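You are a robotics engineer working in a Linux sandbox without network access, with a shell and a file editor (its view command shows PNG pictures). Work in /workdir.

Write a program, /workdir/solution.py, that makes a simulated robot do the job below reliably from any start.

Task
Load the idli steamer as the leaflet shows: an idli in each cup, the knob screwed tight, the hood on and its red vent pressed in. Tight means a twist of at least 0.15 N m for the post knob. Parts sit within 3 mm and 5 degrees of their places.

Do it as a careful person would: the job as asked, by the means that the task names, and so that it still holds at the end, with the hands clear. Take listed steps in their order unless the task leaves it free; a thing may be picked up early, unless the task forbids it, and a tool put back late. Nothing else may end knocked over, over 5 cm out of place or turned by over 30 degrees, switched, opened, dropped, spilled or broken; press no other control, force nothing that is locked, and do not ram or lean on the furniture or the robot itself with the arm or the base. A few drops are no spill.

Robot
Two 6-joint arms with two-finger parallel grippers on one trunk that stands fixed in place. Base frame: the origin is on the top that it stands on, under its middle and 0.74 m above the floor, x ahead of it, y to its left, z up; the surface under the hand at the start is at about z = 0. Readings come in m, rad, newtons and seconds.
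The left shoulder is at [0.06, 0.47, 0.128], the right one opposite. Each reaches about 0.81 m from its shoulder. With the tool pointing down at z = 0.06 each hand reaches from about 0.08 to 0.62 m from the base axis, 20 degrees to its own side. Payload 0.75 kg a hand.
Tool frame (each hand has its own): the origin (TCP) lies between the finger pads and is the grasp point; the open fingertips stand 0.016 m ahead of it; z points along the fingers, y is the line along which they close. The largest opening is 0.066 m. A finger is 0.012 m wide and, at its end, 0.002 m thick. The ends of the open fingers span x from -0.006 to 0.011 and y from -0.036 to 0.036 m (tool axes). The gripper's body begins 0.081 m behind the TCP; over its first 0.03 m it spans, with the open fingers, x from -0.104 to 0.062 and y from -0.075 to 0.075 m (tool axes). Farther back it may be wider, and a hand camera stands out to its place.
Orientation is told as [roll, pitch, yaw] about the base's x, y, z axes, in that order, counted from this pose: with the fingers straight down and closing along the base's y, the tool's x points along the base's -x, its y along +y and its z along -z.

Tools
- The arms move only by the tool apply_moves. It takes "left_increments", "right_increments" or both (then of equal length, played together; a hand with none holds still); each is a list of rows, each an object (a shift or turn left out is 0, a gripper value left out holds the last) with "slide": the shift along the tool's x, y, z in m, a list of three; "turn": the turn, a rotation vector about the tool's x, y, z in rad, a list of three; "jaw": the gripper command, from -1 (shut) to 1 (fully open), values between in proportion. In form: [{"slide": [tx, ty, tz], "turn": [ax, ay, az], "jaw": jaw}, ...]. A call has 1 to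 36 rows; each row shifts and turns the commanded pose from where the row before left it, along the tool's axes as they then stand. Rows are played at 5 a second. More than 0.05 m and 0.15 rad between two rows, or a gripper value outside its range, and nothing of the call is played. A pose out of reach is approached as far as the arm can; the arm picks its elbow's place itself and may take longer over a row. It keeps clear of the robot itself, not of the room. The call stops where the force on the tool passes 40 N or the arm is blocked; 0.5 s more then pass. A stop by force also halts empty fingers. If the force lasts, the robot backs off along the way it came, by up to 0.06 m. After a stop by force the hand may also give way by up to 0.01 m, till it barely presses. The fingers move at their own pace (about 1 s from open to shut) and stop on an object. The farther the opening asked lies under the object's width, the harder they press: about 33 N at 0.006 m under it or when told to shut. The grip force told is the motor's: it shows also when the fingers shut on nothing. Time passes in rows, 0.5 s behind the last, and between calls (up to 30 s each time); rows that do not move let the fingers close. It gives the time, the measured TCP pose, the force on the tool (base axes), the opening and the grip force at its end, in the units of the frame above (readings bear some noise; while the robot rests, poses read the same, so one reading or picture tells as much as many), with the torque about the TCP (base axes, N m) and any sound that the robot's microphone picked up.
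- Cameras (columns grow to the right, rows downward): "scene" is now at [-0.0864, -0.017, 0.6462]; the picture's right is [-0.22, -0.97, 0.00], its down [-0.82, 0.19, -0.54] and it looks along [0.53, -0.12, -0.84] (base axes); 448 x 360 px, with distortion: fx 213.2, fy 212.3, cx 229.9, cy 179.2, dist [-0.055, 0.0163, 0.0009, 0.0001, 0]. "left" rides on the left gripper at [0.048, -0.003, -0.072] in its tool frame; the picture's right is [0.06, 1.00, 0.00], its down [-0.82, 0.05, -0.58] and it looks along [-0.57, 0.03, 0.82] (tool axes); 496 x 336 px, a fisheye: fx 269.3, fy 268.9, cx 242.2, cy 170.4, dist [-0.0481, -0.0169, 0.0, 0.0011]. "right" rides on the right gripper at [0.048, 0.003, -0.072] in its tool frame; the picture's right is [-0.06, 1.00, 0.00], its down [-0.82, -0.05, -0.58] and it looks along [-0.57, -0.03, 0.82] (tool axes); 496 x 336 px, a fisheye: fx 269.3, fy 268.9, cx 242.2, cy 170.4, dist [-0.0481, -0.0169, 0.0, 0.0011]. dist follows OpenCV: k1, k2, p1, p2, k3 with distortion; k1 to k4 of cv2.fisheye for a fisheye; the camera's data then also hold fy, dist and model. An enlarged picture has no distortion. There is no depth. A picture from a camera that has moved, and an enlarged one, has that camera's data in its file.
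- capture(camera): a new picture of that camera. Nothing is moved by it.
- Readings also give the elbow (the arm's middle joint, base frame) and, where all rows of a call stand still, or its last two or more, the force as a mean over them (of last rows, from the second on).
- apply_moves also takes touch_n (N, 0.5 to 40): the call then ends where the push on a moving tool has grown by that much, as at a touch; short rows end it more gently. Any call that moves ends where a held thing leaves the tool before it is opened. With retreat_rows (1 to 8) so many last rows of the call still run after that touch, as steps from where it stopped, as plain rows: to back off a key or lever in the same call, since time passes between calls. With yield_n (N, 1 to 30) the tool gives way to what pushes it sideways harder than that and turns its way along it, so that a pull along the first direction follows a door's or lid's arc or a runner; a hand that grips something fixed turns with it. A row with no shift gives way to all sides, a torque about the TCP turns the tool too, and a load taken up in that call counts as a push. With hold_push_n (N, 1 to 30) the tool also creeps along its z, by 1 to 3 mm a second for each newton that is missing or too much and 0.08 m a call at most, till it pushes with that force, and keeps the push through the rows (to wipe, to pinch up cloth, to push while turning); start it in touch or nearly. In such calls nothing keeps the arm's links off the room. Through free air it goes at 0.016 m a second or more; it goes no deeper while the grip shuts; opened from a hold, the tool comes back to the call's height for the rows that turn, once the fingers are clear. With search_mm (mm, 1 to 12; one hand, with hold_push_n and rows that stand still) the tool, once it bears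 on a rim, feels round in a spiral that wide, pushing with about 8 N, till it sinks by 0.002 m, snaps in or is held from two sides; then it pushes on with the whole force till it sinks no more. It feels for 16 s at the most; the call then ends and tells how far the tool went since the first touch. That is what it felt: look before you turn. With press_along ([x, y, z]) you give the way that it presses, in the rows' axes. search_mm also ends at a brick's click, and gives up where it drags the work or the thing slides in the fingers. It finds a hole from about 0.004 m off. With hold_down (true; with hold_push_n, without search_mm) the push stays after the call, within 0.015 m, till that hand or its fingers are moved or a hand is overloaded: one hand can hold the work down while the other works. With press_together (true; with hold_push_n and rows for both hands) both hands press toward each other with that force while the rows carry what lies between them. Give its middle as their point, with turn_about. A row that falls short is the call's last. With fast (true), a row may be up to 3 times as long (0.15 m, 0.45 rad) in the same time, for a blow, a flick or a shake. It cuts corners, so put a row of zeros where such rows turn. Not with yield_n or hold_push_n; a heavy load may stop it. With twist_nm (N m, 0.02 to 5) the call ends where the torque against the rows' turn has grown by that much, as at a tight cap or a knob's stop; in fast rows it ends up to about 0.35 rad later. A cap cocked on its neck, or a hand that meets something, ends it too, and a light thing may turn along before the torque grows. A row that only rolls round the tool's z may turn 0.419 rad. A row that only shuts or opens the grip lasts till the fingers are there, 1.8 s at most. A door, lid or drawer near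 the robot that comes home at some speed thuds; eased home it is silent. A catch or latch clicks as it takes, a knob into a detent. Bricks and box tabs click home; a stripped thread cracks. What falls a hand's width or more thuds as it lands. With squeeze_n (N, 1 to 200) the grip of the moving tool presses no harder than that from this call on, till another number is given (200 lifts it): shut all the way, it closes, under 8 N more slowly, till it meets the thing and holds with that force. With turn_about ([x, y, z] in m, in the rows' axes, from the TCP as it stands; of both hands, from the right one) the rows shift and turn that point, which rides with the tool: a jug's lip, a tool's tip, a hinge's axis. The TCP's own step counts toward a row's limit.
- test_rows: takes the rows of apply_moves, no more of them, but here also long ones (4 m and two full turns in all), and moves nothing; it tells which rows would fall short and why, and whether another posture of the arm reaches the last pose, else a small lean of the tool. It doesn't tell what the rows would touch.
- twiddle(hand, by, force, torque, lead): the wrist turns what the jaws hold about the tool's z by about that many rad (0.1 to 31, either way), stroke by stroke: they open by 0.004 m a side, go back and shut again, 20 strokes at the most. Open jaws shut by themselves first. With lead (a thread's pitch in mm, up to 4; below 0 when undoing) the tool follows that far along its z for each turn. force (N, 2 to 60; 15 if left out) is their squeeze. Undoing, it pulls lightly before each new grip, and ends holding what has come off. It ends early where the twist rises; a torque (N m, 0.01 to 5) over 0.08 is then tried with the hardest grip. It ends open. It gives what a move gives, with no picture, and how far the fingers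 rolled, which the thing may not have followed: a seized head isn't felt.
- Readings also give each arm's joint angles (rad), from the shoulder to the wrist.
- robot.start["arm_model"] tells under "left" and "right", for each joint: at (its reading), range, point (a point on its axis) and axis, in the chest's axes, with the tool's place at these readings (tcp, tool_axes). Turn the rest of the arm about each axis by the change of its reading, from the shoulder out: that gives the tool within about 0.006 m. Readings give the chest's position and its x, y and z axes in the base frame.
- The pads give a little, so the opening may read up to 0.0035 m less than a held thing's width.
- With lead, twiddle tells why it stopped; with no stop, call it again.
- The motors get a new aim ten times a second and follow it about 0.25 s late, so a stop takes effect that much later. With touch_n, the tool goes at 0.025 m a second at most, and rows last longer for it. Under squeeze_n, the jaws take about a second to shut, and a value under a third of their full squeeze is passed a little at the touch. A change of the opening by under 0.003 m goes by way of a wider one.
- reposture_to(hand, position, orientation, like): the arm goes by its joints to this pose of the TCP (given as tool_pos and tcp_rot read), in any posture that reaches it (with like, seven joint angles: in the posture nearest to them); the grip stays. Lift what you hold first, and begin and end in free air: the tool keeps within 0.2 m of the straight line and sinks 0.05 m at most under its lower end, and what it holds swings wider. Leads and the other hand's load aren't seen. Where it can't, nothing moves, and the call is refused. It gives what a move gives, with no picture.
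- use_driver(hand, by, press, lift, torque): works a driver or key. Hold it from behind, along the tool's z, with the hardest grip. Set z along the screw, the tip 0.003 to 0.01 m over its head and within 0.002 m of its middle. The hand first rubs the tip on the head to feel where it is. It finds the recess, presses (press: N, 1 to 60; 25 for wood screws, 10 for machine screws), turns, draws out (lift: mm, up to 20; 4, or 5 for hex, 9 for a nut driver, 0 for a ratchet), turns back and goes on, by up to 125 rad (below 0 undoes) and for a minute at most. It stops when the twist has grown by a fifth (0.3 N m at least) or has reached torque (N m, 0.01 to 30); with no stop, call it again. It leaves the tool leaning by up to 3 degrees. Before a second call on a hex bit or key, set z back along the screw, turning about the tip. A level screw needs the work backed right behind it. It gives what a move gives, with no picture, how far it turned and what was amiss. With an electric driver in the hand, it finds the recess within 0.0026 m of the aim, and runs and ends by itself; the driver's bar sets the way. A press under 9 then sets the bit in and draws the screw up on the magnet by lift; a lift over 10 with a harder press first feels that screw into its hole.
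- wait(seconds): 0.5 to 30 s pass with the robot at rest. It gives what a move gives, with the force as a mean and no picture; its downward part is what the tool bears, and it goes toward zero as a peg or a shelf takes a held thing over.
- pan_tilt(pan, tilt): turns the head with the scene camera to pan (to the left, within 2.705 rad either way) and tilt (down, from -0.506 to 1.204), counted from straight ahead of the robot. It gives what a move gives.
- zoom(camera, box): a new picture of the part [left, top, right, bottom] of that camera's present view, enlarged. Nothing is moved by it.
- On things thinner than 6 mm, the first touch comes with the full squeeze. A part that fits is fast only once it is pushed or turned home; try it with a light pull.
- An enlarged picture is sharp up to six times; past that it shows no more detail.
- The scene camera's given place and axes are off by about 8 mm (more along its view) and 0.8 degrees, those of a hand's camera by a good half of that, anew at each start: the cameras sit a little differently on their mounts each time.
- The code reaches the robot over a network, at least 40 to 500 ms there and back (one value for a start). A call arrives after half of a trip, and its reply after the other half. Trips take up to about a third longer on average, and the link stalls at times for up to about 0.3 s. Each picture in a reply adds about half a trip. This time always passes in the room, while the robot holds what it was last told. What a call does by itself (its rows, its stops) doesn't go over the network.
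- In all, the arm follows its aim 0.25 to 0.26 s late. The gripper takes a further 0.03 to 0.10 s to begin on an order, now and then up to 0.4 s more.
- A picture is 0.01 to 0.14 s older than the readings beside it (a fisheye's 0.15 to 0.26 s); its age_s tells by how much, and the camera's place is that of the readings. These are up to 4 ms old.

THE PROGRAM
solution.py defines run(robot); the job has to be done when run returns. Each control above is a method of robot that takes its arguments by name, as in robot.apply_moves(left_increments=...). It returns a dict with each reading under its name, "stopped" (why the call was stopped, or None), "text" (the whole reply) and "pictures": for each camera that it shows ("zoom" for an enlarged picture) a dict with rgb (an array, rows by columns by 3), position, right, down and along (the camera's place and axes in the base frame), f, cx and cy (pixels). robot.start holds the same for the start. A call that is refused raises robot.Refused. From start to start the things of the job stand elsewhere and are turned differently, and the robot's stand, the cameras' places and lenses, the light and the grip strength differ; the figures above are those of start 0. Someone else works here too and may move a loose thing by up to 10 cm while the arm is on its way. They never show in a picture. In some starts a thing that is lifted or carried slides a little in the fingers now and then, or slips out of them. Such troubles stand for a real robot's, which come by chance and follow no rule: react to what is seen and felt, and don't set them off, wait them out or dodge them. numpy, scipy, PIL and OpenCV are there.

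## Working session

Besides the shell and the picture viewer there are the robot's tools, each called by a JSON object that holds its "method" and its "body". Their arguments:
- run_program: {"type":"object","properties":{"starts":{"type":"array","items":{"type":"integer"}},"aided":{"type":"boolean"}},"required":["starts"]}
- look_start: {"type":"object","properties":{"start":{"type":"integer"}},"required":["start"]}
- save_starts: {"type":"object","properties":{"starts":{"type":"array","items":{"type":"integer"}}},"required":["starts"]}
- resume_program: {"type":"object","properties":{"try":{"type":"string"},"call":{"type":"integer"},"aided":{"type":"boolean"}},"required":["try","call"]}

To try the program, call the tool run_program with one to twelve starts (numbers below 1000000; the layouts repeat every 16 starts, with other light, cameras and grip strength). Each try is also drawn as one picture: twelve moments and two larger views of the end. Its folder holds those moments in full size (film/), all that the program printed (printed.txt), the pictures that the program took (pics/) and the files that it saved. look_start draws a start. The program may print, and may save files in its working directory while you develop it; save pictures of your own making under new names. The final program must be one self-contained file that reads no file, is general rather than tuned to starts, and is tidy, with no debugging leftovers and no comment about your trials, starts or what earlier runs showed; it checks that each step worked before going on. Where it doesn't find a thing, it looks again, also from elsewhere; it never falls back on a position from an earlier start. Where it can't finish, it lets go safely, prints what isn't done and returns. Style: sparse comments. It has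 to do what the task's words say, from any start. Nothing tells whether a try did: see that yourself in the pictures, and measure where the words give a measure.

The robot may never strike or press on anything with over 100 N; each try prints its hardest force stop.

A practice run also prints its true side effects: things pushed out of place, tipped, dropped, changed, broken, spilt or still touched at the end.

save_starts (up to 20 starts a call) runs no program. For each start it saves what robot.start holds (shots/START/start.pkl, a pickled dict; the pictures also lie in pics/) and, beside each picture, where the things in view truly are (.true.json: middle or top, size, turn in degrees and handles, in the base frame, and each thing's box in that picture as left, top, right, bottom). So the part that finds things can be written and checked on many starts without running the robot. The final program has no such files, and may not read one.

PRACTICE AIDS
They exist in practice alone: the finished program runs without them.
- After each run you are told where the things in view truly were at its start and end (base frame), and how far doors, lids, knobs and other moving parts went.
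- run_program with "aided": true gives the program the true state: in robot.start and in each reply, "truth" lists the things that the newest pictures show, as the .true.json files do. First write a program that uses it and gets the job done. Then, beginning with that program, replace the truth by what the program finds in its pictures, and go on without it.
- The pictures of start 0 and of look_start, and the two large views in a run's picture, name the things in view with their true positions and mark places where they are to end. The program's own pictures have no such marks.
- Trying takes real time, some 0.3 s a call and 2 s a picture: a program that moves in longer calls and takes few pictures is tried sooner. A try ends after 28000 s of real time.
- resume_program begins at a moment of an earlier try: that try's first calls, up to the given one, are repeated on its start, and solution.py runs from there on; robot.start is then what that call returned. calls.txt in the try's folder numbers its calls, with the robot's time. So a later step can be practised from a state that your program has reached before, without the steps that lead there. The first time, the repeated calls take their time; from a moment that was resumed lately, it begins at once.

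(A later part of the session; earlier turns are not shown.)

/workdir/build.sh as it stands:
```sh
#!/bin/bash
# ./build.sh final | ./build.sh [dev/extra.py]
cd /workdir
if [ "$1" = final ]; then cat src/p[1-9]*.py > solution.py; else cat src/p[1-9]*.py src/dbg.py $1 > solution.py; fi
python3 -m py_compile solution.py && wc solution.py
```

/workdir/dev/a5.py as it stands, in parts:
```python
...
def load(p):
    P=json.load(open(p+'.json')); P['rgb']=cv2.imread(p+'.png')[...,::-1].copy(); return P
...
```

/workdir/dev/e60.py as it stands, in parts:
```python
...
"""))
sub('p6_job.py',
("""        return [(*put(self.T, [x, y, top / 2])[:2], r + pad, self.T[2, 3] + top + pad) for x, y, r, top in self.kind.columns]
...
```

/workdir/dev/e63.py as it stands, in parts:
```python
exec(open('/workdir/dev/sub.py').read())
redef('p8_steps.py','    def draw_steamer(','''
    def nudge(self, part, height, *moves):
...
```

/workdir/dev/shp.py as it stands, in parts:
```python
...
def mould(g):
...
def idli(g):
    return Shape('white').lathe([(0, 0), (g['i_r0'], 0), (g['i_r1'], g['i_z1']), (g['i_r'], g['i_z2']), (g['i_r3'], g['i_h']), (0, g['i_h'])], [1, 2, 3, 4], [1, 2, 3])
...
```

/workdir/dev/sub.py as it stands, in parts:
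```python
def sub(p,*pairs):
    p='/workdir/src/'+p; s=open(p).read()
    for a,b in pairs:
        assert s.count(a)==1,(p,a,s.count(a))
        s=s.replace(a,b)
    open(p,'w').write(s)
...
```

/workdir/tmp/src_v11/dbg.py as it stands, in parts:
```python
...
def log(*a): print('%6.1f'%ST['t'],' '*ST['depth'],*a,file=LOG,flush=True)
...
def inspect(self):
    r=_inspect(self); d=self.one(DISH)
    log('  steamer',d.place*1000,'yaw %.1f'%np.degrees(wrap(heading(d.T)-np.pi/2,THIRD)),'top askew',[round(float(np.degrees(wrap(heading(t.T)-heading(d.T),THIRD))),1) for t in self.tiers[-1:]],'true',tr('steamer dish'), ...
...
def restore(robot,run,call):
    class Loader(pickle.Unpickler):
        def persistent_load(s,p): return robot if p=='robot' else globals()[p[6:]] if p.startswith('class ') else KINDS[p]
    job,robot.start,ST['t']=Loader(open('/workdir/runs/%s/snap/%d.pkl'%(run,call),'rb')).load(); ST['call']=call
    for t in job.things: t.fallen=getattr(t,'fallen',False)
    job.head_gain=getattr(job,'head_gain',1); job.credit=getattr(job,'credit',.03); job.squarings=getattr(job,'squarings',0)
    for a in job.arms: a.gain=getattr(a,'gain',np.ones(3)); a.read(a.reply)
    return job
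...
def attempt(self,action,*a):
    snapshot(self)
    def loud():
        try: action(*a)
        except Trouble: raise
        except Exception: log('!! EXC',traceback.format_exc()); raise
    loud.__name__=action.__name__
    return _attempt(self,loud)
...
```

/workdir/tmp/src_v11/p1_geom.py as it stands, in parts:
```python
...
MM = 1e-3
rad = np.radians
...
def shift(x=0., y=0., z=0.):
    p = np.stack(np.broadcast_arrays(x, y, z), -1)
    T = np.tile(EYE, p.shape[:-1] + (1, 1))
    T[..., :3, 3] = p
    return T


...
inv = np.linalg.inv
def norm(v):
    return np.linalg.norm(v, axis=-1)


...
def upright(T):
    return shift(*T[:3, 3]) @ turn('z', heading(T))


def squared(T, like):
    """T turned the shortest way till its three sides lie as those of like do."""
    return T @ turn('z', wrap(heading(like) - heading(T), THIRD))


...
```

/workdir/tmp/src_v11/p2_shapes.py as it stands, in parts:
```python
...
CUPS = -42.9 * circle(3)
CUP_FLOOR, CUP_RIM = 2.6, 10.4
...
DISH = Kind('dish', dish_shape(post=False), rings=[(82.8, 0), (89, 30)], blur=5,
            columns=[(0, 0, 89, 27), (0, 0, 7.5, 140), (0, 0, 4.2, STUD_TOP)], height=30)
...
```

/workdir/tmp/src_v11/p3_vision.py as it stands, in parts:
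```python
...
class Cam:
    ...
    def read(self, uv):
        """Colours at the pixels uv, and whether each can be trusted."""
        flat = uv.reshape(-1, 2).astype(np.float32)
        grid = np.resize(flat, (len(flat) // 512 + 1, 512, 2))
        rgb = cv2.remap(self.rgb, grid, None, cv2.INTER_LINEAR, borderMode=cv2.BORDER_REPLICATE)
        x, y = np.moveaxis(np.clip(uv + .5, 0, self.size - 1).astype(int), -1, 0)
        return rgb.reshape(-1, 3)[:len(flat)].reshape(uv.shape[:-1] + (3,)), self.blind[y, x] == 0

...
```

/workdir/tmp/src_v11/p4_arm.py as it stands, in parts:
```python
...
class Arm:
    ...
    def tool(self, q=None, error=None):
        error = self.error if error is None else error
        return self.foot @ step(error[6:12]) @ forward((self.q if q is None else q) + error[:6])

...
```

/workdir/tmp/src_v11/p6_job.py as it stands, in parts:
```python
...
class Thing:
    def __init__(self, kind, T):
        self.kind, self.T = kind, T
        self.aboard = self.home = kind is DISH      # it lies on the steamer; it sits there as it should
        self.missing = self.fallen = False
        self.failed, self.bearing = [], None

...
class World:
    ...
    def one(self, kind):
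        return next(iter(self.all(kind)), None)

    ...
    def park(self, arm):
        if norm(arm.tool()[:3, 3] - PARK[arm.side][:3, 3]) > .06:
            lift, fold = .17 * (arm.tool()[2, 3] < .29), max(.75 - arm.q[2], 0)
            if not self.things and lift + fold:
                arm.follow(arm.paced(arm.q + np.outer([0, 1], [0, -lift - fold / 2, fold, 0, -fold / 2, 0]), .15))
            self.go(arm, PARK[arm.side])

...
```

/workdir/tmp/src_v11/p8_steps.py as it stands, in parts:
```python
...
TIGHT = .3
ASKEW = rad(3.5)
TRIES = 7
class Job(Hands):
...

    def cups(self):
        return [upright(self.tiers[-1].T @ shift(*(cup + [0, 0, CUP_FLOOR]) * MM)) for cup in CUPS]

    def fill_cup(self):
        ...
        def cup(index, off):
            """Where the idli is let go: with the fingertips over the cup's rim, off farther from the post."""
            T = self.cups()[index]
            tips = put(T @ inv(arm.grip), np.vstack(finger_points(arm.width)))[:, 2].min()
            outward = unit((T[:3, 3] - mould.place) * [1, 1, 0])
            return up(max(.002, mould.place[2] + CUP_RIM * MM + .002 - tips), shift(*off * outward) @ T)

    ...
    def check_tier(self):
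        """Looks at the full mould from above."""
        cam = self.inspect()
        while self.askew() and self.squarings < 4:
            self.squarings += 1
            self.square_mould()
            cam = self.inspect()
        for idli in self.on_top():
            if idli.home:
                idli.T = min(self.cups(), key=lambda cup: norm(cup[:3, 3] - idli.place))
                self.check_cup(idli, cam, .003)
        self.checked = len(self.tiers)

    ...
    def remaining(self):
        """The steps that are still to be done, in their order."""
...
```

```bash
cd /workdir && grep -nE "^(CUPS|COLLAR|HUB|CUP_)" src/p2_shapes.py; cat > dev/judge.py <<'E'
import re,sys,numpy as np
def judge(text):
    for block in re.split(r'\n(?=start \d+:)',text):
        m=re.search(r'truly, at the end[^:]*: (.*)',block)
        if not m: continue
        it=[(n.strip(),np.array(eval(p)),float(y)) for n,p,y in re.findall(r'([a-z ]+) middle (\[[^]]*\]), turned ([-0-9.]+)',m.group(1))]
        d,dy=[(p,y) for n,p,y in it if n=='steamer dish'][0]
        cups=np.array([d[:2]+.0433*np.array([np.cos(a),np.sin(a)]) for a in np.radians(dy+270+120*np.arange(3))])
        idl=sorted((round(p[2],3),round(1000*np.linalg.norm(cups-p[:2],axis=1).min(),1)) for n,p,y in it if n=='idli')
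        mo=sorted((p[2],(y-dy+60)%120-60) for n,p,y in it if n=='idli mould')
        rest=[(n.split()[-1],p[2],round(1000*np.linalg.norm(p[:2]-d[:2]),1)) for n,p,y in it if n in('steamer hood','post knob','steam vent')]
        print(block[:10],'moulds',[(float(a),float(b)) for a,b in mo],'\n   idlis',' '.join('%d:%.1f'%(z*1000,e) for z,e in idl),'\n  ',[(a,float(b),float(c)) for a,b,c in rest])
judge(sys.stdin.read())
E
python3 dev/judge.py <<'E'
start 248: x
truly, at the end (base frame, m): steamer dish middle [0.371, -0.16, 0.079], turned -91.0 degrees; idli mould middle [0.365, -0.16, 0.041], turned -92.0 degrees; idli middle [0.391, -0.198, 0.034], turned -135.0 degrees; idli middle [0.395, -0.122, 0.118], turned 151.0 degrees; idli middle [0.392, -0.199, 0.076], turned -138.0 degrees; idli mould middle [0.365, -0.16, 0.083], turned -92.0 degrees; idli middle [0.327, -0.158, 0.034], turned 138.0 degrees; idli middle [0.328, -0.159, 0.076], turned -158.0 degrees; idli mould middle [0.374, -0.155, 0.125], turned 148.0 degrees; idli middle [0.391, -0.198, 0.118], turned -45.0 degrees; idli middle [0.329, -0.158, 0.118], turned 49.0 degrees
start 250: x
truly, at the end (base frame, m): steamer dish middle [0.371, -0.165, 0.079], turned -91.0 degrees; idli mould middle [0.365, -0.164, 0.041], turned -94.0 degrees; idli middle [0.329, -0.163, 0.118], turned -131.0 degrees; idli middle [0.39, -0.205, 0.034], turned -109.0 degrees; idli middle [0.394, -0.128, 0.118], turned -101.0 degrees; idli mould middle [0.366, -0.165, 0.083], turned -92.0 degrees; idli middle [0.327, -0.161, 0.034], turned -87.0 degrees; idli middle [0.392, -0.202, 0.118], turned -109.0 degrees; idli middle [0.328, -0.163, 0.076], turned 180.0 degrees; idli mould middle [0.366, -0.164, 0.125], turned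 -92.0 degrees; idli middle [0.395, -0.129, 0.076], turned -147.0 degrees; idli middle [0.391, -0.203, 0.076], turned -143.0 degrees
start 254: x
truly, at the end (base frame, m): steamer dish middle [0.324, -0.113, 0.079], turned -90.0 degrees; idli mould middle [0.318, -0.113, 0.041], turned -91.0 degrees; idli middle [0.347, -0.074, 0.118], turned -110.0 degrees; idli middle [0.28, -0.11, 0.118], turned 135.0 degrees; idli middle [0.281, -0.113, 0.076], turned 148.0 degrees; idli mould middle [0.318, -0.113, 0.083], turned -91.0 degrees; idli middle [0.346, -0.076, 0.076], turned 158.0 degrees; idli middle [0.28, -0.112, 0.034], turned -117.0 degrees; idli middle [0.345, -0.075, 0.034], turned -121.0 degrees; idli mould middle [0.327, -0.108, 0.125], turned 149.0 degrees; idli middle [0.345, -0.151, 0.076], turned 30.0 degrees; idli middle [0.344, -0.15, 0.118], turned 172.0 degrees; idli middle [0.344, -0.151, 0.034], turned 105.0 degrees
start 255: x
truly, at the end (base frame, m): steamer dish middle [0.322, -0.12, 0.079], turned -94.0 degrees; idli mould middle [0.316, -0.12, 0.041], turned -94.0 degrees; idli middle [0.278, -0.118, 0.034], turned -13.0 degrees; idli middle [0.346, -0.084, 0.118], turned -132.0 degrees; idli middle [0.279, -0.118, 0.076], turned 167.0 degrees; idli mould middle [0.316, -0.12, 0.083], turned -94.0 degrees; idli middle [0.346, -0.086, 0.076], turned 80.0 degrees; idli middle [0.345, -0.085, 0.034], turned 28.0 degrees; idli middle [0.34, -0.158, 0.034], turned 162.0 degrees; idli mould middle [0.326, -0.115, 0.125], turned 146.0 degrees; idli middle [0.341, -0.159, 0.118], turned 109.0 degrees; idli middle [0.278, -0.118, 0.118], turned -95.0 degrees; idli middle [0.34, -0.158, 0.076], turned -13.0 degrees
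E
```

```text
60:COLLAR, HUB, STUD_TOP, LEDGE = 19.8, 42, 156.6, 21.5
61:CUPS = -42.9 * circle(3)
62:CUP_FLOOR, CUP_RIM = 2.6, 10.4
start 248: moulds [(0.041, -1.0), (0.083, -1.0), (0.125, -1.0)] 
   idlis 34:1.0 34:1.4 76:0.4 76:1.1 118:1.0 118:1.8 118:1.9 
   []
start 250: moulds [(0.041, -3.0), (0.083, -1.0), (0.125, -1.0)] 
   idlis 34:2.9 34:3.3 76:1.0 76:1.3 76:2.0 118:0.7 118:0.9 118:1.8 
   []
start 254: moulds [(0.041, -1.0), (0.083, -1.0), (0.125, -1.0)] 
   idlis 34:0.8 34:1.2 34:1.7 76:0.3 76:0.6 76:0.8 118:1.7 118:2.0 118:3.1 
   []
start 255: moulds [(0.041, 0.0), (0.083, 0.0), (0.125, 0.0)] 
   idlis 34:1.3 34:1.3 34:1.5 76:1.0 76:1.3 76:1.9 118:0.1 118:0.2 118:1.3 
   []
```

```bash
cd /workdir && for f in runs/04[02]_start*/dbg.txt runs/050_start*/dbg.txt; do python3 - $f <<'E'
import sys,re,numpy as np
L=open(sys.argv[1]).read().split('\n'); out=[]; on=False
for l in L:
    if '> check_tier' in l: on=True; out.append('|')
    elif 'snapshot' in l: on=False
    elif on and 'top askew' in l: out.append('a'+re.search(r'askew \[(.*?)\]',l).group(1))
    elif on and '_sight white' in l:
        v=np.array(re.search(r'moved \[(.*?)\]',l).group(1).split(),float); out.append('%.1f'%np.hypot(*v[:2]))
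if out: print(sys.argv[1][5:17],' '.join(out))
E
done; grep -n "CAKE" src/p2_shapes.py | cut -c1-220; sed -n 58,85p src/p2_shapes.py
```

```text
040_start232 | a0.2 0.4 0.9 1.3 | a0.2 0.3 0.5 0.9 | a0.3 1.3 0.6 0.1
040_start233 | a-0.3 1.5 0.5 0.8 | a-0.3 2.2 1.4 0.7 | a0.1 1.3 0.6 0.3
040_start234 | a0.0 0.5 1.2 0.6 | a-0.7 0.6 0.7 1.1 | a0.2 1.6 1.3 0.5
040_start235 | a-0.3 2.0 0.4 1.7 | a-0.5 0.1 0.6 1.7 | a-0.4 1.6 0.7 1.0
040_start236 | a-0.3 0.3 1.1 1.1 | a-0.1 0.4 2.2 1.2 | a-0.2 0.6 1.5 1.6
040_start237 | a-0.7 0.1 0.9 0.6 | a0.0 1.1 1.2 1.7 | a-1.4 1.8 1.4 0.8
040_start238 | a-0.6 0.2 0.9 0.8 | a0.0 2.2 1.2 2.0 | a0.2 0.5 0.6 0.7
040_start239 | a-2.5 0.8 1.3 0.7 | a-2.6 1.1 1.6 0.6 | a-1.2 1.6 1.9 1.9
042_start240 | a0.4 1.4 2.1 1.0 | a0.1 0.7 1.6 0.4 | a0.2 1.6 0.7 0.6
042_start241 | a-0.3 0.4 0.5 1.2 | a0.1 0.4 0.8 0.6 | a0.2 0.4 0.4 0.6
042_start242 | a-0.3 1.2 2.1 1.5 | a-0.2 0.8 1.3 1.9 | a0.1 1.0 1.3 0.5
042_start243 | a-0.3 1.1 1.0 0.7 | a-0.1 1.8 1.3 1.9 | a-0.6 1.1 1.3 1.1
042_start244 | a-0.1 0.8 0.7 1.3 | a-0.3 0.7 0.9 1.0 | a-0.1 1.6 1.3 0.8
042_start245 | a1.3 1.0 1.0 0.6 | a0.3 0.4 1.4 0.8 | a-0.2 0.5 1.6 1.1
042_start246 | a-0.3 0.3 1.1 0.4 | a-0.3 2.3 0.8 0.2 | a-0.9 0.1 1.3 1.8
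042_start247 | a0.2 1.0 1.2 1.0 | a0.2 1.0 1.2 0.2 | a0.1 0.4 0.8 1.7
050_start248 | a1.0 0.7 0.6 1.0 | a0.4 1.2 2.3 1.4 | a0.4 0.4 0.3 1.6
050_start249 | a0.2 0.9 0.5 0.3 | a0.2 1.7 0.6 1.1 | a0.4 0.4 1.1 1.8
050_start250 | a-3.0 1.4 0.7 1.9 | a-0.3 1.6 1.1 0.9 | a-0.3 1.0 1.2 0.4
050_start251 | a-0.3 0.7 0.8 1.1 | a-1.3 0.8 0.5 2.0 | a-1.2 0.6 1.1 1.4
050_start252 | a-2.0 1.6 0.7 1.0 | a-0.9 0.9 1.1 0.3 | a-0.3 0.3 0.4 1.2
050_start253 | a1.1 1.3 1.6 1.2 | a1.0 1.1 0.8 1.1 | a0.9 1.8 0.7 2.2
050_start254 | a-0.3 1.1 1.1 1.5 | a-0.9 0.6 0.5 0.6 | a-0.1 3.1 0.5 1.9
050_start255 | a-0.2 1.3 1.5 1.0 | a0.7 1.5 0.9 1.3 | a0.9 1.5 0.9 0.8
134:CAKE = Kind('idli', Shape('white').lathe(


COLLAR, HUB, STUD_TOP, LEDGE = 19.8, 42, 156.6, 21.5
CUPS = -42.9 * circle(3)
CUP_FLOOR, CUP_RIM = 2.6, 10.4


def dish_shape(post):
    s = Shape('green').lathe([(0, 0), (82.8, 0), (88.8, 30), (86, 30), (85, 21), (80.2, 21), (79.1, 5.2), (13, 5.2),
                              (13, 19.1), (0, 19.1)], [1, 2, 5, 6, 7, 8], [7])
    s.lathe([(0, 144.5), (4.05, 144.5), (4.05, STUD_TOP - 1.2), (3.05, STUD_TOP), (0, STUD_TOP)], [2, 3], [1, 2])
    corners = np.vstack([put(turn('z', k * 2 * np.pi / 3), [[7.75, -1.41, 0], [7.75, 1.41, 0]]) for k in range(3)])
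    foot, neck, top = corners + [0, 0, COLLAR], corners + [0, 0, 133], corners * .56 + [0, 0, 144.5]
    side, taper = (unit(np.cross(np.roll(a, -1, 0) - a, b - a)) for a, b in ((foot, neck), (neck, top)))
    for k in range(6 if post else 0):
        s.line(foot[k], neck[k], side[k - 1], side[k], 24)
        s.line(neck[k], top[k], taper[k - 1], taper[k], 6)
        if k % 2:
            s.line(neck[k], neck[(k + 1) % 6], side[k], taper[k], 6)
    s.solids.append(lambda X: (X[..., 2] > 0) & (X[..., 2] < 144.5) & (
        X @ side.T < (side * corners).sum(1) * np.interp(X[..., 2:], [133, 144.5], [1, .56])).all(-1))
    return s


def mould_shape():
    s, hub, plate, cup, floor, z = Shape('orange'), 14.36, 63.9, 30.85, 14.8, CUP_RIM

    def from_cup(X):
```

```bash
cd /workdir && sed -n 84,154p src/p2_shapes.py; awk '/> check_tier/{n++} n==3' runs/050_start254/dbg.txt | head -12 | cut -c1-170; grep -n "aim off" runs/050_start254/dbg.txt | cut -c1-120 | sed -n 9,13p
```

```text
    def from_cup(X):
        return np.min([np.hypot(X[..., 0] - c[0], X[..., 1] - c[1]) for c in CUPS], 0)

    s.lathe([(0, 0), (hub, 0), (hub, z), (hub, HUB), (0, HUB)], [3], [2])
    s.lathe([(plate, z - 2), (plate, z), (hub, z), (hub, HUB)], [1, 2],
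            keep=lambda X: from_cup(X) > cup + 1, solid=False)
    bowl = [(0, 0), (floor, 0), (cup, z - 1.5), (cup, z), (cup - 1, z), (floor, CUP_FLOOR), (0, CUP_FLOOR)]
    for c in CUPS:
        s.lathe(bowl, [3], at=c, keep=lambda X: norm(X[:, :2]) > plate + 1, solid=False)
        s.lathe(bowl, [5], at=c, solid=False)
    hole = 11 * circle(3)
    for k in range(3):
        s.line(hole[k - 1] + [0, 0, HUB], hole[k] + [0, 0, HUB], [0, 0, 1], -hole[k - 1] - hole[k], 14)
    s.solids.append(lambda X: ((norm(X[..., :2]) < plate) | (from_cup(X) < cup))
                    & (np.abs(X[..., 2] + 1.5 - np.interp(from_cup(X), [floor, cup], [CUP_FLOOR, z])) < 1.4))
    return s


def fingers_shape(width):
    s, eye = Shape('dark'), np.array([48, 0, -72])
    a, b, c = np.array([[8, .08, 16], [-2, .1, 16.13], [8, 1.51, 16]]) + [0, width / MM / 2, 0]
    for p, q, out, n in ((a, b, [0, -1, 0], 12), (b, b + [-8.3, 2.5, -24], [0, -1, 0], 14),
                         (c, c + [5.2, 9.6, -24], [1, 0, 0], 14), (a, c, [1, 0, 1], 3)):
        for mirror in np.array([[1, 1, 1], [1, -1, 1]]):
            view = unit(eye - p * mirror)
            across = unit(np.cross(view, (q - p) * mirror))
            across *= np.sign(across @ (out * mirror))
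            s.line(p * mirror, q * mirror, across + view, across - view, n)
    return s


class Kind:
    """rings (radius, height) outline the part for a search and columns (x, y, radius, top) for clearance.

    It is gripped where it is width wide, at that height, depth ahead of the TCP.
    """

    def __init__(self, name, shape, rings, blur, columns, width=0, height=0, depth=0):
        self.name, self.shape = name, shape
        self.rings, self.blur, self.columns = np.array(rings) * MM, blur * MM, np.array(columns) * MM
        self.width, self.depth, self.middle = width * MM, depth * MM, np.array([0, 0, height * MM])
        self.hull = np.vstack([circle(24) * r + [0, 0, z] for r, z in self.rings])


DISH = Kind('dish', dish_shape(post=False), rings=[(82.8, 0), (89, 30)], blur=5,
            columns=[(0, 0, 89, 27), (0, 0, 7.5, 140), (0, 0, 4.2, STUD_TOP)], height=30)
MOULD = Kind('mould', mould_shape(), rings=[(68, 10)], blur=8,
             columns=[(0, 0, 64, 7), (0, 0, 14.4, HUB)] + [(x, y, 31, 7) for x, y, _ in CUPS],
             width=28.7, height=31, depth=6)
CAKE = Kind('idli', Shape('white').lathe(
            [(0, 0), (12, 0), (25.9, 8.6), (26.5, 14.8), (25.2, 16.9), (12, 21.4), (0, 22.4)], [2, 3, 4], [2]),
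            rings=[(25.9, 8.6), (14, 21.5), (25.2, 16.9), (26.5, 14.8)], blur=2.5,
            columns=[(0, 0, 26.5, 15), (0, 0, 18, 22)], width=53, height=14.3, depth=12)
KNOB = Kind('knob', Shape('green', glossy=True).lathe(
            [(0, 12), (4.5, 12), (4.5, 0), (14, 0), (14, 19.5), (11.5, 22), (0, 22)], [2, 3, 4, 5], [3, 4]),
            rings=[(14, 0), (14, 19.5), (11.5, 22)], blur=2.5, columns=[(0, 0, 14, 22)], width=28, height=12, depth=10)
VENT = Kind('vent', Shape('red', glossy=True).lathe(
            [(0, 0), (4.75, 0), (5.75, 1.5), (5.75, 9.7), (12.95, 9.7), (12.95, 21.7), (10.95, 23.7), (0, 23.7)],
            [1, 4, 5, 6], [2, 4, 5]),
            rings=[(13, 9.7), (13, 21.7), (11, 23.7)], blur=2.5,
            columns=[(0, 0, 13, 24)], width=26, height=17, depth=12)
HOOD = Kind('hood', Shape('green', glossy=True).lathe(
            [(6, 158.3), (14.95, 158.3), (14.95, 176), (7.3, 176), (6, 174.7)], [1, 2, 3, 4], [1]),
            rings=[(15, 159), (15, 176)], blur=2.5,
            columns=[(0, 0, 84, 137), (0, 0, 73, 149), (0, 0, 62, 157), (0, 0, 15, 176)],
            width=30, height=169.5, depth=9)
POST = dish_shape(post=True)
FLAT_SIDE = Shape('white').lathe([(0, 0), (12, 0), (25, 7), (26.5, 14.8), (12, 21.4), (0, 22.4)], [1, 2], [1, 2])
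GLASS = Shape('clear').lathe([(0, 0), (84.5, 0), (82, 135), (61, 158), (0, 158)], [1, 2, 3], [1, 2])

 578.6  > check_tier
 578.6   > inspect
 585.8    go right at [ 330.6 -104.8  245.1] yaw 53 tilt -5 off [ 1.   1.5 -1.1]
 585.8    f193_sight orange share 0.83/0.83 n 264 at [ 328.4 -106.4  105.2] moved [-0.2  1.1  0.4] lean 0.2 turned -0.1
 585.8    f194_sight orange share 0.23/0.19 n 197 at [ 320.  -125.2  105.1] moved [-1.8 -0.7  0.4] lean 1.0 turned -5.8
 585.8    f195_sight green share 0.90/0.90 n 80 at [ 328.3 -106.7   -0.1] moved [ 0.  -0.3 -1.4] lean 0.1 turned -0.0
 585.8     steamer [ 328.3 -106.7   -0.1] yaw 29.7 top askew [-0.1] true [] []
 585.8   f196_sight white share 1.00/1.00 n 79 at [ 283.2 -104.3  107.5] moved [-2.3  2.1  1.2] lean 1.4 turned 0.0
 585.8   f197_sight white share 1.00/1.00 n 79 at [ 349.1 -143.8  107.6] moved [-0.5  0.2  1.3] lean 0.7 turned -0.0
 585.8   f198_sight white share 0.98/0.98 n 81 at [350.6 -67.9 107.6] moved [0.5 1.8 1.1] lean 1.0 turned -0.0
 585.8  snapshot 335
 585.8  > set_knob
320: 477.6    aim off [-0.1 -0.5 -0.8] [-0.2  0.  -0. ] F [ 0.4  1.1 -0.3] w 26.7
338: 513.1   aim off [-0.5  0.6  0.5] [0.4 0.3 0.2] F [-2.7 -3.3 -1.6] w 51.9
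367: 540.5   aim off [-0.6 -0.2 -0.5] [-0.4 -0.9  0.2] F [-0.4  1.4  3.4] w 51.8
384: 575.0   aim off [0.2 0.7 0.1] [ 0.3 -0.3  0.1] F [ 0.6 -0.1 -1.3] w 51.8
411: 617.3   aim off [0.  0.3 0.3] [ 0.7 -0.  -0.1] F [2.1 4.  1.1] w 27.5
```

```bash
cd /workdir && cat > dev/k40.py <<'E'
import sys,re,glob,pickle,numpy as np
np.set_printoptions(precision=2,suppress=True,linewidth=200)
rows=[]
for d in sorted(glob.glob('runs/04[02]_start*')+glob.glob('runs/050_start*')) if len(sys.argv)<2 else sorted(glob.glob('runs/%s_start*'%sys.argv[1])):
    try: R=pickle.load(open(d+'/rec.pkl','rb'))
    except Exception as e: continue
    F={f['name']:f for f in R['fits']}
    L=open(d+'/dbg.txt').read().split('\n'); placed=[]; mode=None; last=None; mould=None
    for l in L:
        m=re.search(r'(f\d+_\w+) (\w+)',l)
        if '> check_tier' in l: mode='check'; mould=None
        elif '> fill_cup' in l: mode='fill'; last=None; aimed=False
        elif 'snapshot' in l: mode=None
        if mode=='fill':
            if m and 'look_at_load' in m.group(1): last=F[m.group(1)]
            if ' aim off' in l: aimed=True; off=np.array(re.search(r'off \[(.*?)\]',l).group(1).split(),float); held=last; force=np.array(re.search(r'F \[(.*?)\]',l).group(1).split(),float)
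            if aimed and m and m.group(2)=='white' and 'sight' in m.group(1):
                placed.append((held,off,F[m.group(1)],force)); aimed=False
        if mode=='check' and m and m.group(2)=='orange' and (mould is None or F[m.group(1)]['share']>mould['share']): mould=F[m.group(1)]
        if mode=='check' and m and m.group(2)=='white':
            f=F[m.group(1)]; mid=np.array([0,0,.0143,1]); o=((f['T']-f['guess'])@mid)[:3]*1000
            c=[p for p in placed if np.linalg.norm(p[0]['T'][:3,3]-f['T'][:3,3])<.02]
            if not c: continue
            held,off,after,force=c[-1]; tool=held['meta']['tool']
            y=tool[:2,1]/np.linalg.norm(tool[:2,1]); x=np.array([y[1],-y[0]])
            r=f['guess'][:2,3]-mould['T'][:2,3]; r/=np.linalg.norm(r); t=np.array([-r[1],r[0]])
            o2=((after['T']-after['guess'])@mid)[:3]*1000
            g=np.linalg.inv(tool)@held['T']@mid
            rows.append([o[:2]@x,o[:2]@y,o[:2]@r,o[:2]@t,o[0],o[1],o2[:2]@x,o2[:2]@y,off[:2]@x,off[:2]@y,np.degrees(np.arcsin(tool[:2,2]@x)),(held['T'][2,3]-f['guess'][2,3])*1000,g[1]*1000,np.hypot(*o[:2]),y@r,x@r])
A=np.array(rows); names='tx ty rad tan wx wy ax ay offx offy tilt drop gy norm y.r x.r'.split()
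print(len(A)); print(names); print(A.mean(0)); print(A.std(0)); print(np.sort(A[:,13])[-15:])
print(np.corrcoef(A.T)[:4])
for k in (0,1):
    X=np.c_[np.ones(len(A)),A[:,[8+k,10,11,12,14,15]]]; c=np.linalg.lstsq(X,A[:,k],rcond=None)[0]; print(names[k],c,(A[:,k]-X@c).std())
E
python3 dev/k40.py
```

```text
216
['tx', 'ty', 'rad', 'tan', 'wx', 'wy', 'ax', 'ay', 'offx', 'offy', 'tilt', 'drop', 'gy', 'norm', 'y.r', 'x.r']
[-0.15  0.09  0.05  0.02 -0.18 -0.02  0.36 -0.11 -0.03  0.02 -3.49  3.98  0.08  1.01 -0.1  -0.33]
[ 0.85  0.74  0.79  0.82  0.76  0.82  0.96  0.73  0.42  0.4  17.66  2.24  0.24  0.52  0.63  0.7 ]
[1.89 1.92 1.94 1.96 2.03 2.06 2.07 2.12 2.26 2.29 2.34 2.34 2.65 2.7  2.82]
[[ 1.    0.05 -0.21  0.15  0.13  0.32  0.48  0.01  0.27  0.04  0.2  -0.13 -0.07 -0.08 -0.08 -0.13]
 [ 0.05  1.    0.03 -0.12 -0.45  0.14  0.03  0.66  0.08  0.48  0.03 -0.03  0.08  0.11  0.19  0.03]
 [-0.21  0.03  1.    0.08 -0.08  0.25 -0.18  0.17 -0.08  0.04 -0.05  0.06 -0.01 -0.03  0.37 -0.23]
 [ 0.15 -0.12  0.08  1.   -0.04  0.03  0.   -0.16  0.02 -0.15 -0.06  0.14 -0.05 -0.06  0.01 -0.15]]
tx [ 0.05  0.58  0.01 -0.05 -0.11 -0.15 -0.17] 0.7814523064532661
ty [0.07 0.9  0.   0.01 0.05 0.24 0.07] 0.6247682185251039
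```

```bash
cd /workdir && grep -c "does not sit in its cup" runs/*/dbg.txt | grep -v ":0"; grep -h "TROUBLE" runs/03[4-9]*/dbg.txt runs/04[02]*/dbg.txt runs/050*/dbg.txt | sed -E 's/.*TROUBLE //; s/row [0-9]+/row N/' | cut -c1-110 | sort | uniq -c | sort -rn; grep -l "idli.home\|home=False" dev/x*.py
```

```text
runs/015_start100/dbg.txt:1
runs/035_start225/dbg.txt:1
runs/035_start226/dbg.txt:1
runs/035_start227/dbg.txt:1
runs/043_start245/dbg.txt:1
     73 the idli is not in the fingers
     49 test drop
     40 the idli is not where it was
     16 the right arm was stopped: stopped in row N (right hand): the held thing left the tool; the commanded pose is 
      6 no idli was found
      6 no clear way for the right arm
      4 something was moved while the cameras were checked
      3 there is no room to grasp the idli
      3 the right arm was stopped: out of reach
      3 the mould is not where it was
      3 the mould does not go down the post
      3 an idli does not sit in its cup
      2 the mould is not in the fingers
      2 the knob is not to be seen on the post
      1 the idli has slid too far in the fingers
      1 the hood does not sit in the dish
      1 the fingers did not get round the mould
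      1 the fingers did not get round the idli
      1 the fingers did not get round the hood
      1 no room to put the idli down
```

```bash
cd /workdir && python3 - <<'E'
import numpy as np
r=np.random.default_rng(0); N=200000
def sim(askew,slack,ideal):
    bad=np.zeros(N,bool); work=np.zeros(N); sq=np.zeros(N); post=r.normal(0,.6,N)
    for tier in range(3):
        yaw=post+np.where(r.random(N)<.15,r.normal(0,2,N),r.normal(0,.5,N))
        for _ in range(2):
            m=yaw-post+r.normal(0,.3,N); f=np.abs(m)>askew; sq+=f; yaw=np.where(f,post+r.normal(0,1,N),yaw)
        m=yaw-post+r.normal(0,.3,N); late=r.normal(-.5,.6,N)*(tier==2)
        for k in range(3):
            def place():
                o=r.normal(0,.75,(N,2)); n=np.linalg.norm(o,axis=1,keepdims=True); return o*np.minimum(1,2.8/n)
            o=place(); s=o+r.normal(0,.35,(N,2))+np.c_[0*m,m*.75*ideal]; f=np.linalg.norm(s,axis=1)>slack; work+=f
            o=np.where(f[:,None],place(),o); bad|=np.hypot(o[:,0],o[:,1]+(yaw+late)*.75)>3
    return 'askew %.1f slack %.1f ideal %d: off %.1f%% squarings %.2f redone %.2f'%(askew,slack,ideal,100*bad.mean(),sq.mean(),work.mean())
for a in ((3.5,3,0),(2,3,0),(2,2.3,0),(2,2.3,1),(1.5,2.3,0),(1.5,2.3,1),(2,2,1),(2.5,2.3,1)): print(sim(*a))
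E
```

```text
askew 3.5 slack 3.0 ideal 0: off 8.1% squarings 0.05 redone 0.01
askew 2.0 slack 3.0 ideal 0: off 5.0% squarings 0.18 redone 0.01
askew 2.0 slack 2.3 ideal 0: off 3.8% squarings 0.18 redone 0.19
askew 2.0 slack 2.3 ideal 1: off 2.6% squarings 0.18 redone 0.35
askew 1.5 slack 2.3 ideal 0: off 3.3% squarings 0.31 redone 0.19
askew 1.5 slack 2.3 ideal 1: off 2.3% squarings 0.31 redone 0.33
askew 2.0 slack 2.0 ideal 1: off 2.1% squarings 0.18 redone 0.77
askew 2.5 slack 2.3 ideal 1: off 3.0% squarings 0.11 redone 0.39
```

```bash
cd /workdir && cat > dev/e70.py <<'E'
exec(open('/workdir/dev/sub.py').read())
sub('p6_job.py',("self.missing = self.fallen = False","self.missing = self.fallen = self.measured = False"))
sub('p8_steps.py',("ASKEW = rad(3.5)","ASKEW = rad(2)"),
("""    def cups(self):
        return [upright(self.tiers[-1].T @ shift(*(cup + [0, 0, CUP_FLOOR]) * MM)) for cup in CUPS]
""","""    def cups(self, square=False):
        \"\"\"The places of the idlis on the top mould, as it sits or as if it sat square on the post.\"\"\"
        T = squared(self.tiers[-1].T, self.one(DISH).T) if square else self.tiers[-1].T
        return [upright(T @ shift(*(cup + [0, 0, CUP_FLOOR]) * MM)) for cup in CUPS]
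"""),
("""                idli.T = min(self.cups(), key=lambda cup: norm(cup[:3, 3] - idli.place))
                self.check_cup(idli, cam, .003)
""","""                strict, idli.measured = not idli.measured, True     # one near the limit is put anew, once
                idli.T = min(self.cups(strict), key=lambda cup: norm(cup[:3, 3] - idli.place))
                self.check_cup(idli, cam, .0023 if strict else .003)
"""))
sub('dbg.py',("for t in job.things: t.fallen=getattr(t,'fallen',False)","for t in job.things: t.fallen=getattr(t,'fallen',False); t.measured=getattr(t,'measured',False)"))
E
python3 dev/e70.py && python3 dev/wrap.py; grep -n -A4 "^def squared" src/*.py; for s in 254 248 255; do echo $s; grep -B1 "> check_tier" runs/050_start$s/dbg.txt | grep snapshot | tr '\n' ';'; echo; done
cat > dev/x46.py <<'E'

def DEV(robot):
    CASES=eval(open('/workdir/dev/cases.txt').read())
    run,call=CASES[min(CASES,key=lambda t:abs(t-robot.start['time_s']))]; log('CASE',run,call,robot.start['time_s'])
    job=restore(robot,run,int(call))
    tier,forced=len(job.tiers),[]
    real=Job.check_cup
    def check_cup(self,idli,cam,slack):
        if slack==.0023: slack=0.00001
        return real(self,idli,cam,slack)
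    Job.check_cup=check_cup
    for _ in range(12):
        if job.checked==tier: break
        if not job.attempt(job.remaining()[0]): job.attempt(job.recover)
    job.park(job.right); job.inspect()
E
```

```text
src/p1_geom.py:84:def squared(T, like):
src/p1_geom.py-85-    """T turned the shortest way till its three sides lie as those of like do."""
src/p1_geom.py-86-    return T @ turn('z', wrap(heading(like) - heading(T), THIRD))
src/p1_geom.py-87-
src/p1_geom.py-88-
254
 266.6  snapshot 144; 404.1  snapshot 230; 578.6  snapshot 333;
248
 300.6  snapshot 153; 476.8  snapshot 253; 680.6  snapshot 368;
255
 239.6  snapshot 140; 388.8  snapshot 240; 561.2  snapshot 360;
```

```bash
cd /workdir && echo "{266.6:('050_start254',144),476.8:('050_start248',253),561.2:('050_start255',360)}" > dev/cases.txt && ./build.sh dev/x46.py && python3 -c "print(eval(open('/workdir/dev/cases.txt').read()))"
```

```text
  2149  13414 110344 solution.py
{266.6: ('050_start254', 144), 476.8: ('050_start248', 253), 561.2: ('050_start255', 360)}
```

{"method": "resume_program", "body": {"try": "050_start254", "call": 144, "aided": true}}

```text
start 254: the program ran to its end; ended at 469 s after 118 calls; force stops 0; side effects: none; picture: runs/051_start254/film.png
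truly, at the start (base frame, m): steamer dish middle [0.325, -0.11, 0.079], turned -90.0 degrees; idli mould middle [0.229, 0.06, 0.021], turned -90.0 degrees; idli middle [0.202, -0.468, 0.015], turned -6.0 degrees; idli middle [0.121, -0.354, 0.011], turned 63.0 degrees; idli middle [0.088, -0.194, 0.011], turned -157.0 degrees; idli mould middle [0.25, 0.217, 0.021], turned -55.0 degrees; idli middle [0.226, -0.262, 0.015], turned 121.0 degrees; idli middle [0.452, -0.478, 0.011], turned -171.0 degrees; idli middle [0.464, -0.159, 0.011], turned 87.0 degrees; idli mould middle [0.427, 0.227, 0.021], turned -97.0 degrees; idli middle [0.342, -0.348, 0.015], turned -27.0 degrees; idli middle [0.31, -0.466, 0.015], turned 85.0 degrees; idli middle [0.47, -0.301, 0.011], turned 73.0 degrees; steamer hood middle [0.46, 0.05, 0.088], turned -90.0 degrees; post knob middle [0.086, -0.078, 0.011], turned 77.0 degrees; steam vent middle [0.191, -0.078, 0.012], turned -13.0 degrees
truly, at the end (base frame, m): steamer dish middle [0.325, -0.11, 0.079], turned -90.0 degrees; idli mould middle [0.32, -0.109, 0.041], turned -90.0 degrees; idli middle [0.202, -0.468, 0.015], turned -6.0 degrees; idli middle [0.121, -0.354, 0.011], turned 63.0 degrees; idli middle [0.088, -0.194, 0.011], turned -157.0 degrees; idli mould middle [0.25, 0.217, 0.021], turned -55.0 degrees; idli middle [0.226, -0.262, 0.015], turned 121.0 degrees; idli middle [0.283, -0.109, 0.034], turned -117.0 degrees; idli middle [0.347, -0.072, 0.034], turned -120.0 degrees; idli mould middle [0.427, 0.227, 0.021], turned -97.0 degrees; idli middle [0.342, -0.348, 0.015], turned -27.0 degrees; idli middle [0.31, -0.466, 0.015], turned 85.0 degrees; idli middle [0.346, -0.146, 0.034], turned 113.0 degrees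; steamer hood middle [0.46, 0.05, 0.088], turned -90.0 degrees; post knob middle [0.086, -0.078, 0.011], turned 77.0 degrees; steam vent middle [0.191, -0.078, 0.012], turned -13.0 degrees
check tier: an idli does not sit in its cup
check tier: an idli does not sit in its cup
check tier: an idli does not sit in its cup
```

```bash
cd /workdir && grep -E "_sight white|>|!!|aim|steamer \[" runs/051_start254/dbg.txt | cut -c1-165 | head -70
```

```text
 266.6  > check_tier
 266.6   > inspect
 270.2     steamer [ 327.  -108.3    0.8] yaw 29.7 top askew [-0.3] true [([0.325, -0.11, 0.079], -90.0)] [(0.0, 0)]
 270.2   f003_sight white share 1.00/1.00 n 79 at [ 283.2 -107.2   23. ] moved [-1.   0.7 -0.1] lean 1.2 turned 0.0
 270.2   !! TROUBLE an idli does not sit in its cup
 270.2  > recover
 273.1   > survey
 277.2   > search_mould
 277.2    > inspect
 284.2      steamer [ 327.  -108.3    0.8] yaw 29.7 top askew [-0.3] true [([0.325, -0.11, 0.079], -90.0)] [(0.0, 0)]
 284.2  > fill_cup
 284.2   > draw_steamer
 284.2   > take right idli[ 283. -107.   23.]  
 289.6    f006_sight white share 1.00/1.00 n 79 at [ 282.6 -108.2   22.5] moved [-0.6 -1.  -0.4] lean 0.5 turned 0.0
 305.9   aim off [ 0.1 -0.3  0.5] [-0.2 -0.4 -0.3] F [ 0.6 -0.2  0.8] w 51.6
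 309.6   f012_sight white share 1.00/1.00 n 79 at [ 283.5 -110.3   22.6] moved [ 0.1 -1.  -0.6] lean 1.3 turned 0.0
 309.6  > check_tier
 309.6   > inspect
 314.9     steamer [ 327.2 -108.3    0.7] yaw 29.7 top askew [-0.2] true [([0.325, -0.11, 0.079], -90.0)] [(0.0, 0)]
 314.9   f015_sight white share 1.00/1.00 n 79 at [ 283.6 -109.2   23.1] moved [-0.7 -1.3  0.1] lean 0.9 turned 0.0
 314.9   f016_sight white share 1.00/1.00 n 89 at [ 347.3 -146.3   23.7] moved [-1.2 -0.8  0.7] lean 0.3 turned -0.0
 314.9   !! TROUBLE an idli does not sit in its cup
 314.9  > recover
 317.8   > survey
 321.9   > search_mould
 321.9    > inspect
 328.8      steamer [ 327.  -108.3    0.4] yaw 29.7 top askew [-0.2] true [([0.325, -0.11, 0.079], -90.0)] [(0.0, 0)]
 328.8  > fill_cup
 328.8   > draw_steamer
 328.8   > take right idli[ 347. -146.   23.]  
 334.9    f019_sight white share 1.00/1.00 n 79 at [ 348.8 -147.2   23.5] moved [ 1.6 -0.9  0.1] lean 0.3 turned 0.0
 353.3   aim off [-0.6  0.2 -0.1] [-0.   0.3  0.2] F [-2.7 -2.8 -1. ] w 51.5
 357.3   f025_sight white share 1.00/1.00 n 79 at [ 347.4 -147.1   23.2] moved [-1.1  0.4 -0.9] lean 1.3 turned 0.0
 357.3  > check_tier
 357.3   > inspect
 363.0     steamer [ 327.3 -108.7    0.6] yaw 29.7 top askew [-0.6] true [([0.325, -0.11, 0.079], -90.0)] [(0.0, 0)]
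 363.0   f028_sight white share 1.00/1.00 n 79 at [ 283.8 -109.1   22.9] moved [-0.7 -1.2  0. ] lean 0.9 turned 0.0
 363.0   f029_sight white share 1.00/1.00 n 79 at [ 347.1 -146.5   23.5] moved [-1.2 -0.4  0.6] lean 0.2 turned 0.0
 363.0   f030_sight white share 0.99/0.99 n 77 at [348.  -70.9  23.7] moved [-1.1  0.7  0.6] lean 1.5 turned 0.0
 363.0   !! TROUBLE an idli does not sit in its cup
 363.0  > recover
 366.0   > survey
 370.1   > search_mould
 370.1    > inspect
 376.9      steamer [ 327.  -108.7    0.6] yaw 29.7 top askew [-0.6] true [([0.325, -0.11, 0.079], -90.0)] [(0.0, 0)]
 376.9  > fill_cup
 376.9   > draw_steamer
 376.9   > take right idli[348. -71.  24.]  
 386.0    f033_sight white share 1.00/1.00 n 85 at [348.5 -72.6  23.9] moved [ 0.9 -1.7  0.1] lean 0.4 turned -0.0
 402.8   aim off [ 0.1 -0.4  0.4] [-0.  -0.  -0.2] F [0.7 1.4 1.9] w 51.5
 406.4   f039_sight white share 0.87/0.87 n 87 at [345.8 -71.6  23.6] moved [-0.3 -0.4 -0.1] lean 0.5 turned -0.0
 406.4  > check_tier
 406.4   > inspect
 415.9     steamer [ 326.6 -109.     0.4] yaw 29.7 top askew [3.9] true [([0.325, -0.11, 0.079], -90.0)] [(4.0, 0)]
 415.9   > square_mould
 415.9    > find_post
 456.6   > inspect
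 460.3     steamer [ 326.9 -108.1    0.5] yaw 29.5 top askew [0.2] true [([0.325, -0.11, 0.079], -90.0)] [(0.0, 0)]
 460.3   f044_sight white share 1.00/1.00 n 79 at [ 284.8 -107.3   22.8] moved [0.6 0.5 0. ] lean 0.8 turned 0.0
 460.3   f045_sight white share 1.00/1.00 n 89 at [ 347.7 -144.5   23.4] moved [-0.5  0.8  0.6] lean 0.3 turned -0.0
 460.3   f046_sight white share 0.99/0.99 n 76 at [349.5 -70.3  23.7] moved [0.8 0.7 0.6] lean 1.8 turned 0.0
 465.0  > inspect
 469.1    steamer [ 326.8 -108.5    0.5] yaw 29.5 top askew [0.3] true [([0.325, -0.11, 0.079], -90.0)] [(0.0, 0)]
```

{"method": "resume_program", "body": {"try": "050_start248", "call": 253, "aided": true}}

```text
start 248: the program ran to its end; ended at 650 s after 104 calls; force stops 0; side effects: none; picture: runs/052_start248/film.png
truly, at the start (base frame, m): steamer dish middle [0.375, -0.16, 0.079], turned -90.0 degrees; idli mould middle [0.279, 0.01, 0.021], turned -90.0 degrees; idli middle [0.262, -0.337, 0.015], turned -90.0 degrees; idli middle [0.24, -0.471, 0.015], turned -99.0 degrees; idli middle [0.516, -0.367, 0.011], turned 180.0 degrees; idli mould middle [0.232, 0.167, 0.021], turned -35.0 degrees; idli middle [0.336, -0.511, 0.015], turned 167.0 degrees; idli middle [0.51, -0.514, 0.011], turned 81.0 degrees; idli middle [0.421, -0.338, 0.015], turned -178.0 degrees; idli mould middle [0.465, 0.223, 0.021], turned -91.0 degrees; idli middle [0.514, -0.171, 0.011], turned -82.0 degrees; idli middle [0.155, -0.238, 0.011], turned 98.0 degrees; idli middle [0.516, -0.267, 0.011], turned 28.0 degrees; steamer hood middle [0.51, 0.0, 0.088], turned -90.0 degrees; post knob middle [0.225, -0.126, 0.011], turned 1.0 degrees; steam vent middle [0.158, -0.378, 0.012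], turned -115.0 degrees
truly, at the end (base frame, m): steamer dish middle [0.376, -0.158, 0.079], turned -90.0 degrees; idli mould middle [0.37, -0.158, 0.041], turned -90.0 degrees; idli middle [0.24, -0.471, 0.015], turned -99.0 degrees; idli middle [0.398, -0.196, 0.076], turned -144.0 degrees; idli mould middle [0.371, -0.158, 0.083], turned -91.0 degrees; idli middle [0.399, -0.122, 0.076], turned -105.0 degrees; idli middle [0.333, -0.158, 0.034], turned 139.0 degrees; idli middle [0.334, -0.157, 0.076], turned -156.0 degrees; idli mould middle [0.465, 0.223, 0.021], turned -91.0 degrees; idli middle [0.514, -0.171, 0.011], turned -82.0 degrees; idli middle [0.155, -0.238, 0.011], turned 98.0 degrees; steamer hood middle [0.51, 0.0, 0.088], turned -90.0 degrees; post knob middle [0.225, -0.126, 0.011], turned 1.0 degrees; steam vent middle [0.158, -0.378, 0.012], turned -115.0 degrees; peg block middle [0.232, -0.21, 0.008], turned -90.0 degrees; filter lid middle [0.305, 0.345, 0.014], turned -90.0 degrees
check tier: an idli does not sit in its cup
check tier: an idli does not sit in its cup
check tier: an idli does not sit in its cup
```

{"method": "resume_program", "body": {"try": "050_start255", "call": 360, "aided": true}}

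```text
start 255: the program ran to its end; ended at 688 s after 107 calls; force stops 0; side effects: none; picture: runs/053_start255/film.png
truly, at the start (base frame, m): steamer dish middle [0.325, -0.11, 0.079], turned -90.0 degrees; idli mould middle [0.229, 0.06, 0.021], turned -90.0 degrees; idli middle [0.271, -0.271, 0.015], turned -88.0 degrees; idli middle [0.225, -0.395, 0.015], turned -3.0 degrees; idli middle [0.319, -0.37, 0.015], turned 165.0 degrees; idli mould middle [0.25, 0.217, 0.021], turned -55.0 degrees; idli middle [0.07, -0.177, 0.011], turned 87.0 degrees; idli middle [0.463, -0.253, 0.011], turned -135.0 degrees; idli middle [0.454, -0.356, 0.011], turned 129.0 degrees; idli mould middle [0.415, 0.227, 0.021], turned -110.0 degrees; idli middle [0.287, -0.469, 0.016], turned 10.0 degrees; idli middle [0.083, -0.3, 0.011], turned -136.0 degrees; idli middle [0.368, -0.443, 0.015], turned -90.0 degrees; steamer hood middle [0.46, 0.05, 0.088], turned -90.0 degrees; post knob middle [0.122, -0.014, 0.011], turned -124.0 degrees; steam vent middle [0.141, -0.11, 0.012], turned -149.0 degrees
truly, at the end (base frame, m): steamer dish middle [0.328, -0.105, 0.079], turned -87.0 degrees; idli mould middle [0.322, -0.105, 0.041], turned -87.0 degrees; idli middle [0.284, -0.107, 0.034], turned -6.0 degrees; idli middle [0.348, -0.066, 0.118], turned -123.0 degrees; idli middle [0.285, -0.108, 0.076], turned 174.0 degrees; idli mould middle [0.322, -0.105, 0.083], turned -87.0 degrees; idli mould middle [0.331, -0.1, 0.125], turned 153.0 degrees; idli middle [0.352, -0.14, 0.118], turned 110.0 degrees; idli middle [0.285, -0.106, 0.118], turned -88.0 degrees; steamer hood middle [0.46, 0.05, 0.088], turned -90.0 degrees; post knob middle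 [0.122, -0.014, 0.011], turned -124.0 degrees; steam vent middle [0.141, -0.11, 0.012], turned -149.0 degrees; peg block middle [0.182, -0.16, 0.008], turned -90.0 degrees; filter lid middle [0.255, 0.395, 0.014], turned -90.0 degrees; tap top middle [0.335, 0.55, 0.016], turned -90.0 degrees; filler cap middle [0.415, 0.405, 0.015], turned -90.0 degrees
check tier: an idli does not sit in its cup
check tier: an idli does not sit in its cup
check tier: an idli does not sit in its cup
```

```bash
cd /workdir && grep -E "> (check_tier|fill_cup|square)|!!|aim|steamer \[" runs/053_start255/dbg.txt | cut -c1-175 | head -40; cat src/p1_geom.py | sed -n 1,30p
```

```text
 561.2  > check_tier
 567.9     steamer [ 328.7 -103.2    0.5] yaw 32.4 top askew [0.9] true [([0.328, -0.105, 0.079], -87.0)] [(0.0, 0), (0.0, 0), (0.0, 0)]
 567.9   !! TROUBLE an idli does not sit in its cup
 579.9      steamer [ 328.1 -102.4   -0. ] yaw 32.4 top askew [1.0] true [([0.328, -0.105, 0.079], -87.0)] [(0.0, 0), (0.0, 0), (0.0, 0)]
 579.9  > fill_cup
 598.6   aim off [0.2 0.1 0.3] [-0.3  0.1  0. ] F [ 0.3  0.4 -0.6] w 51.9
 601.8  > check_tier
 604.8     steamer [ 328.3 -103.1    0.4] yaw 32.4 top askew [1.7] true [([0.328, -0.105, 0.079], -87.0)] [(0.0, 0), (0.0, 0), (1.0, 0)]
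 604.8   !! TROUBLE an idli does not sit in its cup
 616.5      steamer [ 327.9 -102.4   -0.2] yaw 32.4 top askew [1.7] true [([0.328, -0.105, 0.079], -87.0)] [(0.0, 0), (0.0, 0), (1.0, 0)]
 616.5  > fill_cup
 635.6   aim off [-0.3  0.  -0.6] [-0.1  0.2  0.3] F [-0.7 -0.7 -1.2] w 51.8
 639.0  > check_tier
 642.0     steamer [ 327.7 -102.9    0.5] yaw 32.4 top askew [1.4] true [([0.328, -0.105, 0.079], -87.0)] [(0.0, 0), (0.0, 0), (0.0, 0)]
 642.0   !! TROUBLE an idli does not sit in its cup
 653.6      steamer [ 327.8 -102.     0.4] yaw 32.4 top askew [1.6] true [([0.328, -0.105, 0.079], -87.0)] [(0.0, 0), (0.0, 0), (0.0, 0)]
 653.6  > fill_cup
 674.5   aim off [-0.1  0.1 -1.3] [-0.1  0.7 -0. ] F [2.1 3.8 3.7] w 51.9
 677.9  > check_tier
 679.7     steamer [ 327.3 -104.9    2.1] yaw 32.4 top askew [1.2] true [([0.328, -0.105, 0.079], -87.0)] [(0.0, 0), (0.0, 0), (0.0, 0)]
 688.3    steamer [ 327.5 -102.3   -0.5] yaw 32.4 top askew [1.5] true [([0.328, -0.105, 0.079], -87.0)] [(0.0, 0), (0.0, 0), (0.0, 0)]
"""Loads the idli steamer: moulds and idlis tier by tier, then the knob, the hood and its vent."""
import itertools

import cv2
import numpy as np
from scipy.optimize import least_squares
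from scipy.spatial.transform import Rotation

MM = 1e-3
rad = np.radians
EYE = np.eye(4)
DOWN = np.diag([-1., 1, -1, 1])
THIRD = 2 * np.pi / 3


# ---------------------------------------------------------------- geometry

def shift(x=0., y=0., z=0.):
    p = np.stack(np.broadcast_arrays(x, y, z), -1)
    T = np.tile(EYE, p.shape[:-1] + (1, 1))
    T[..., :3, 3] = p
    return T


def turn(axis, angle):
    T = np.tile(EYE, np.shape(angle) + (1, 1))
    i, j = {'x': (1, 2), 'y': (2, 0), 'z': (0, 1)}[axis]
    T[..., i, i] = T[..., j, j] = np.cos(angle)
    T[..., j, i] = np.sin(angle)
    T[..., i, j] = -np.sin(angle)
```

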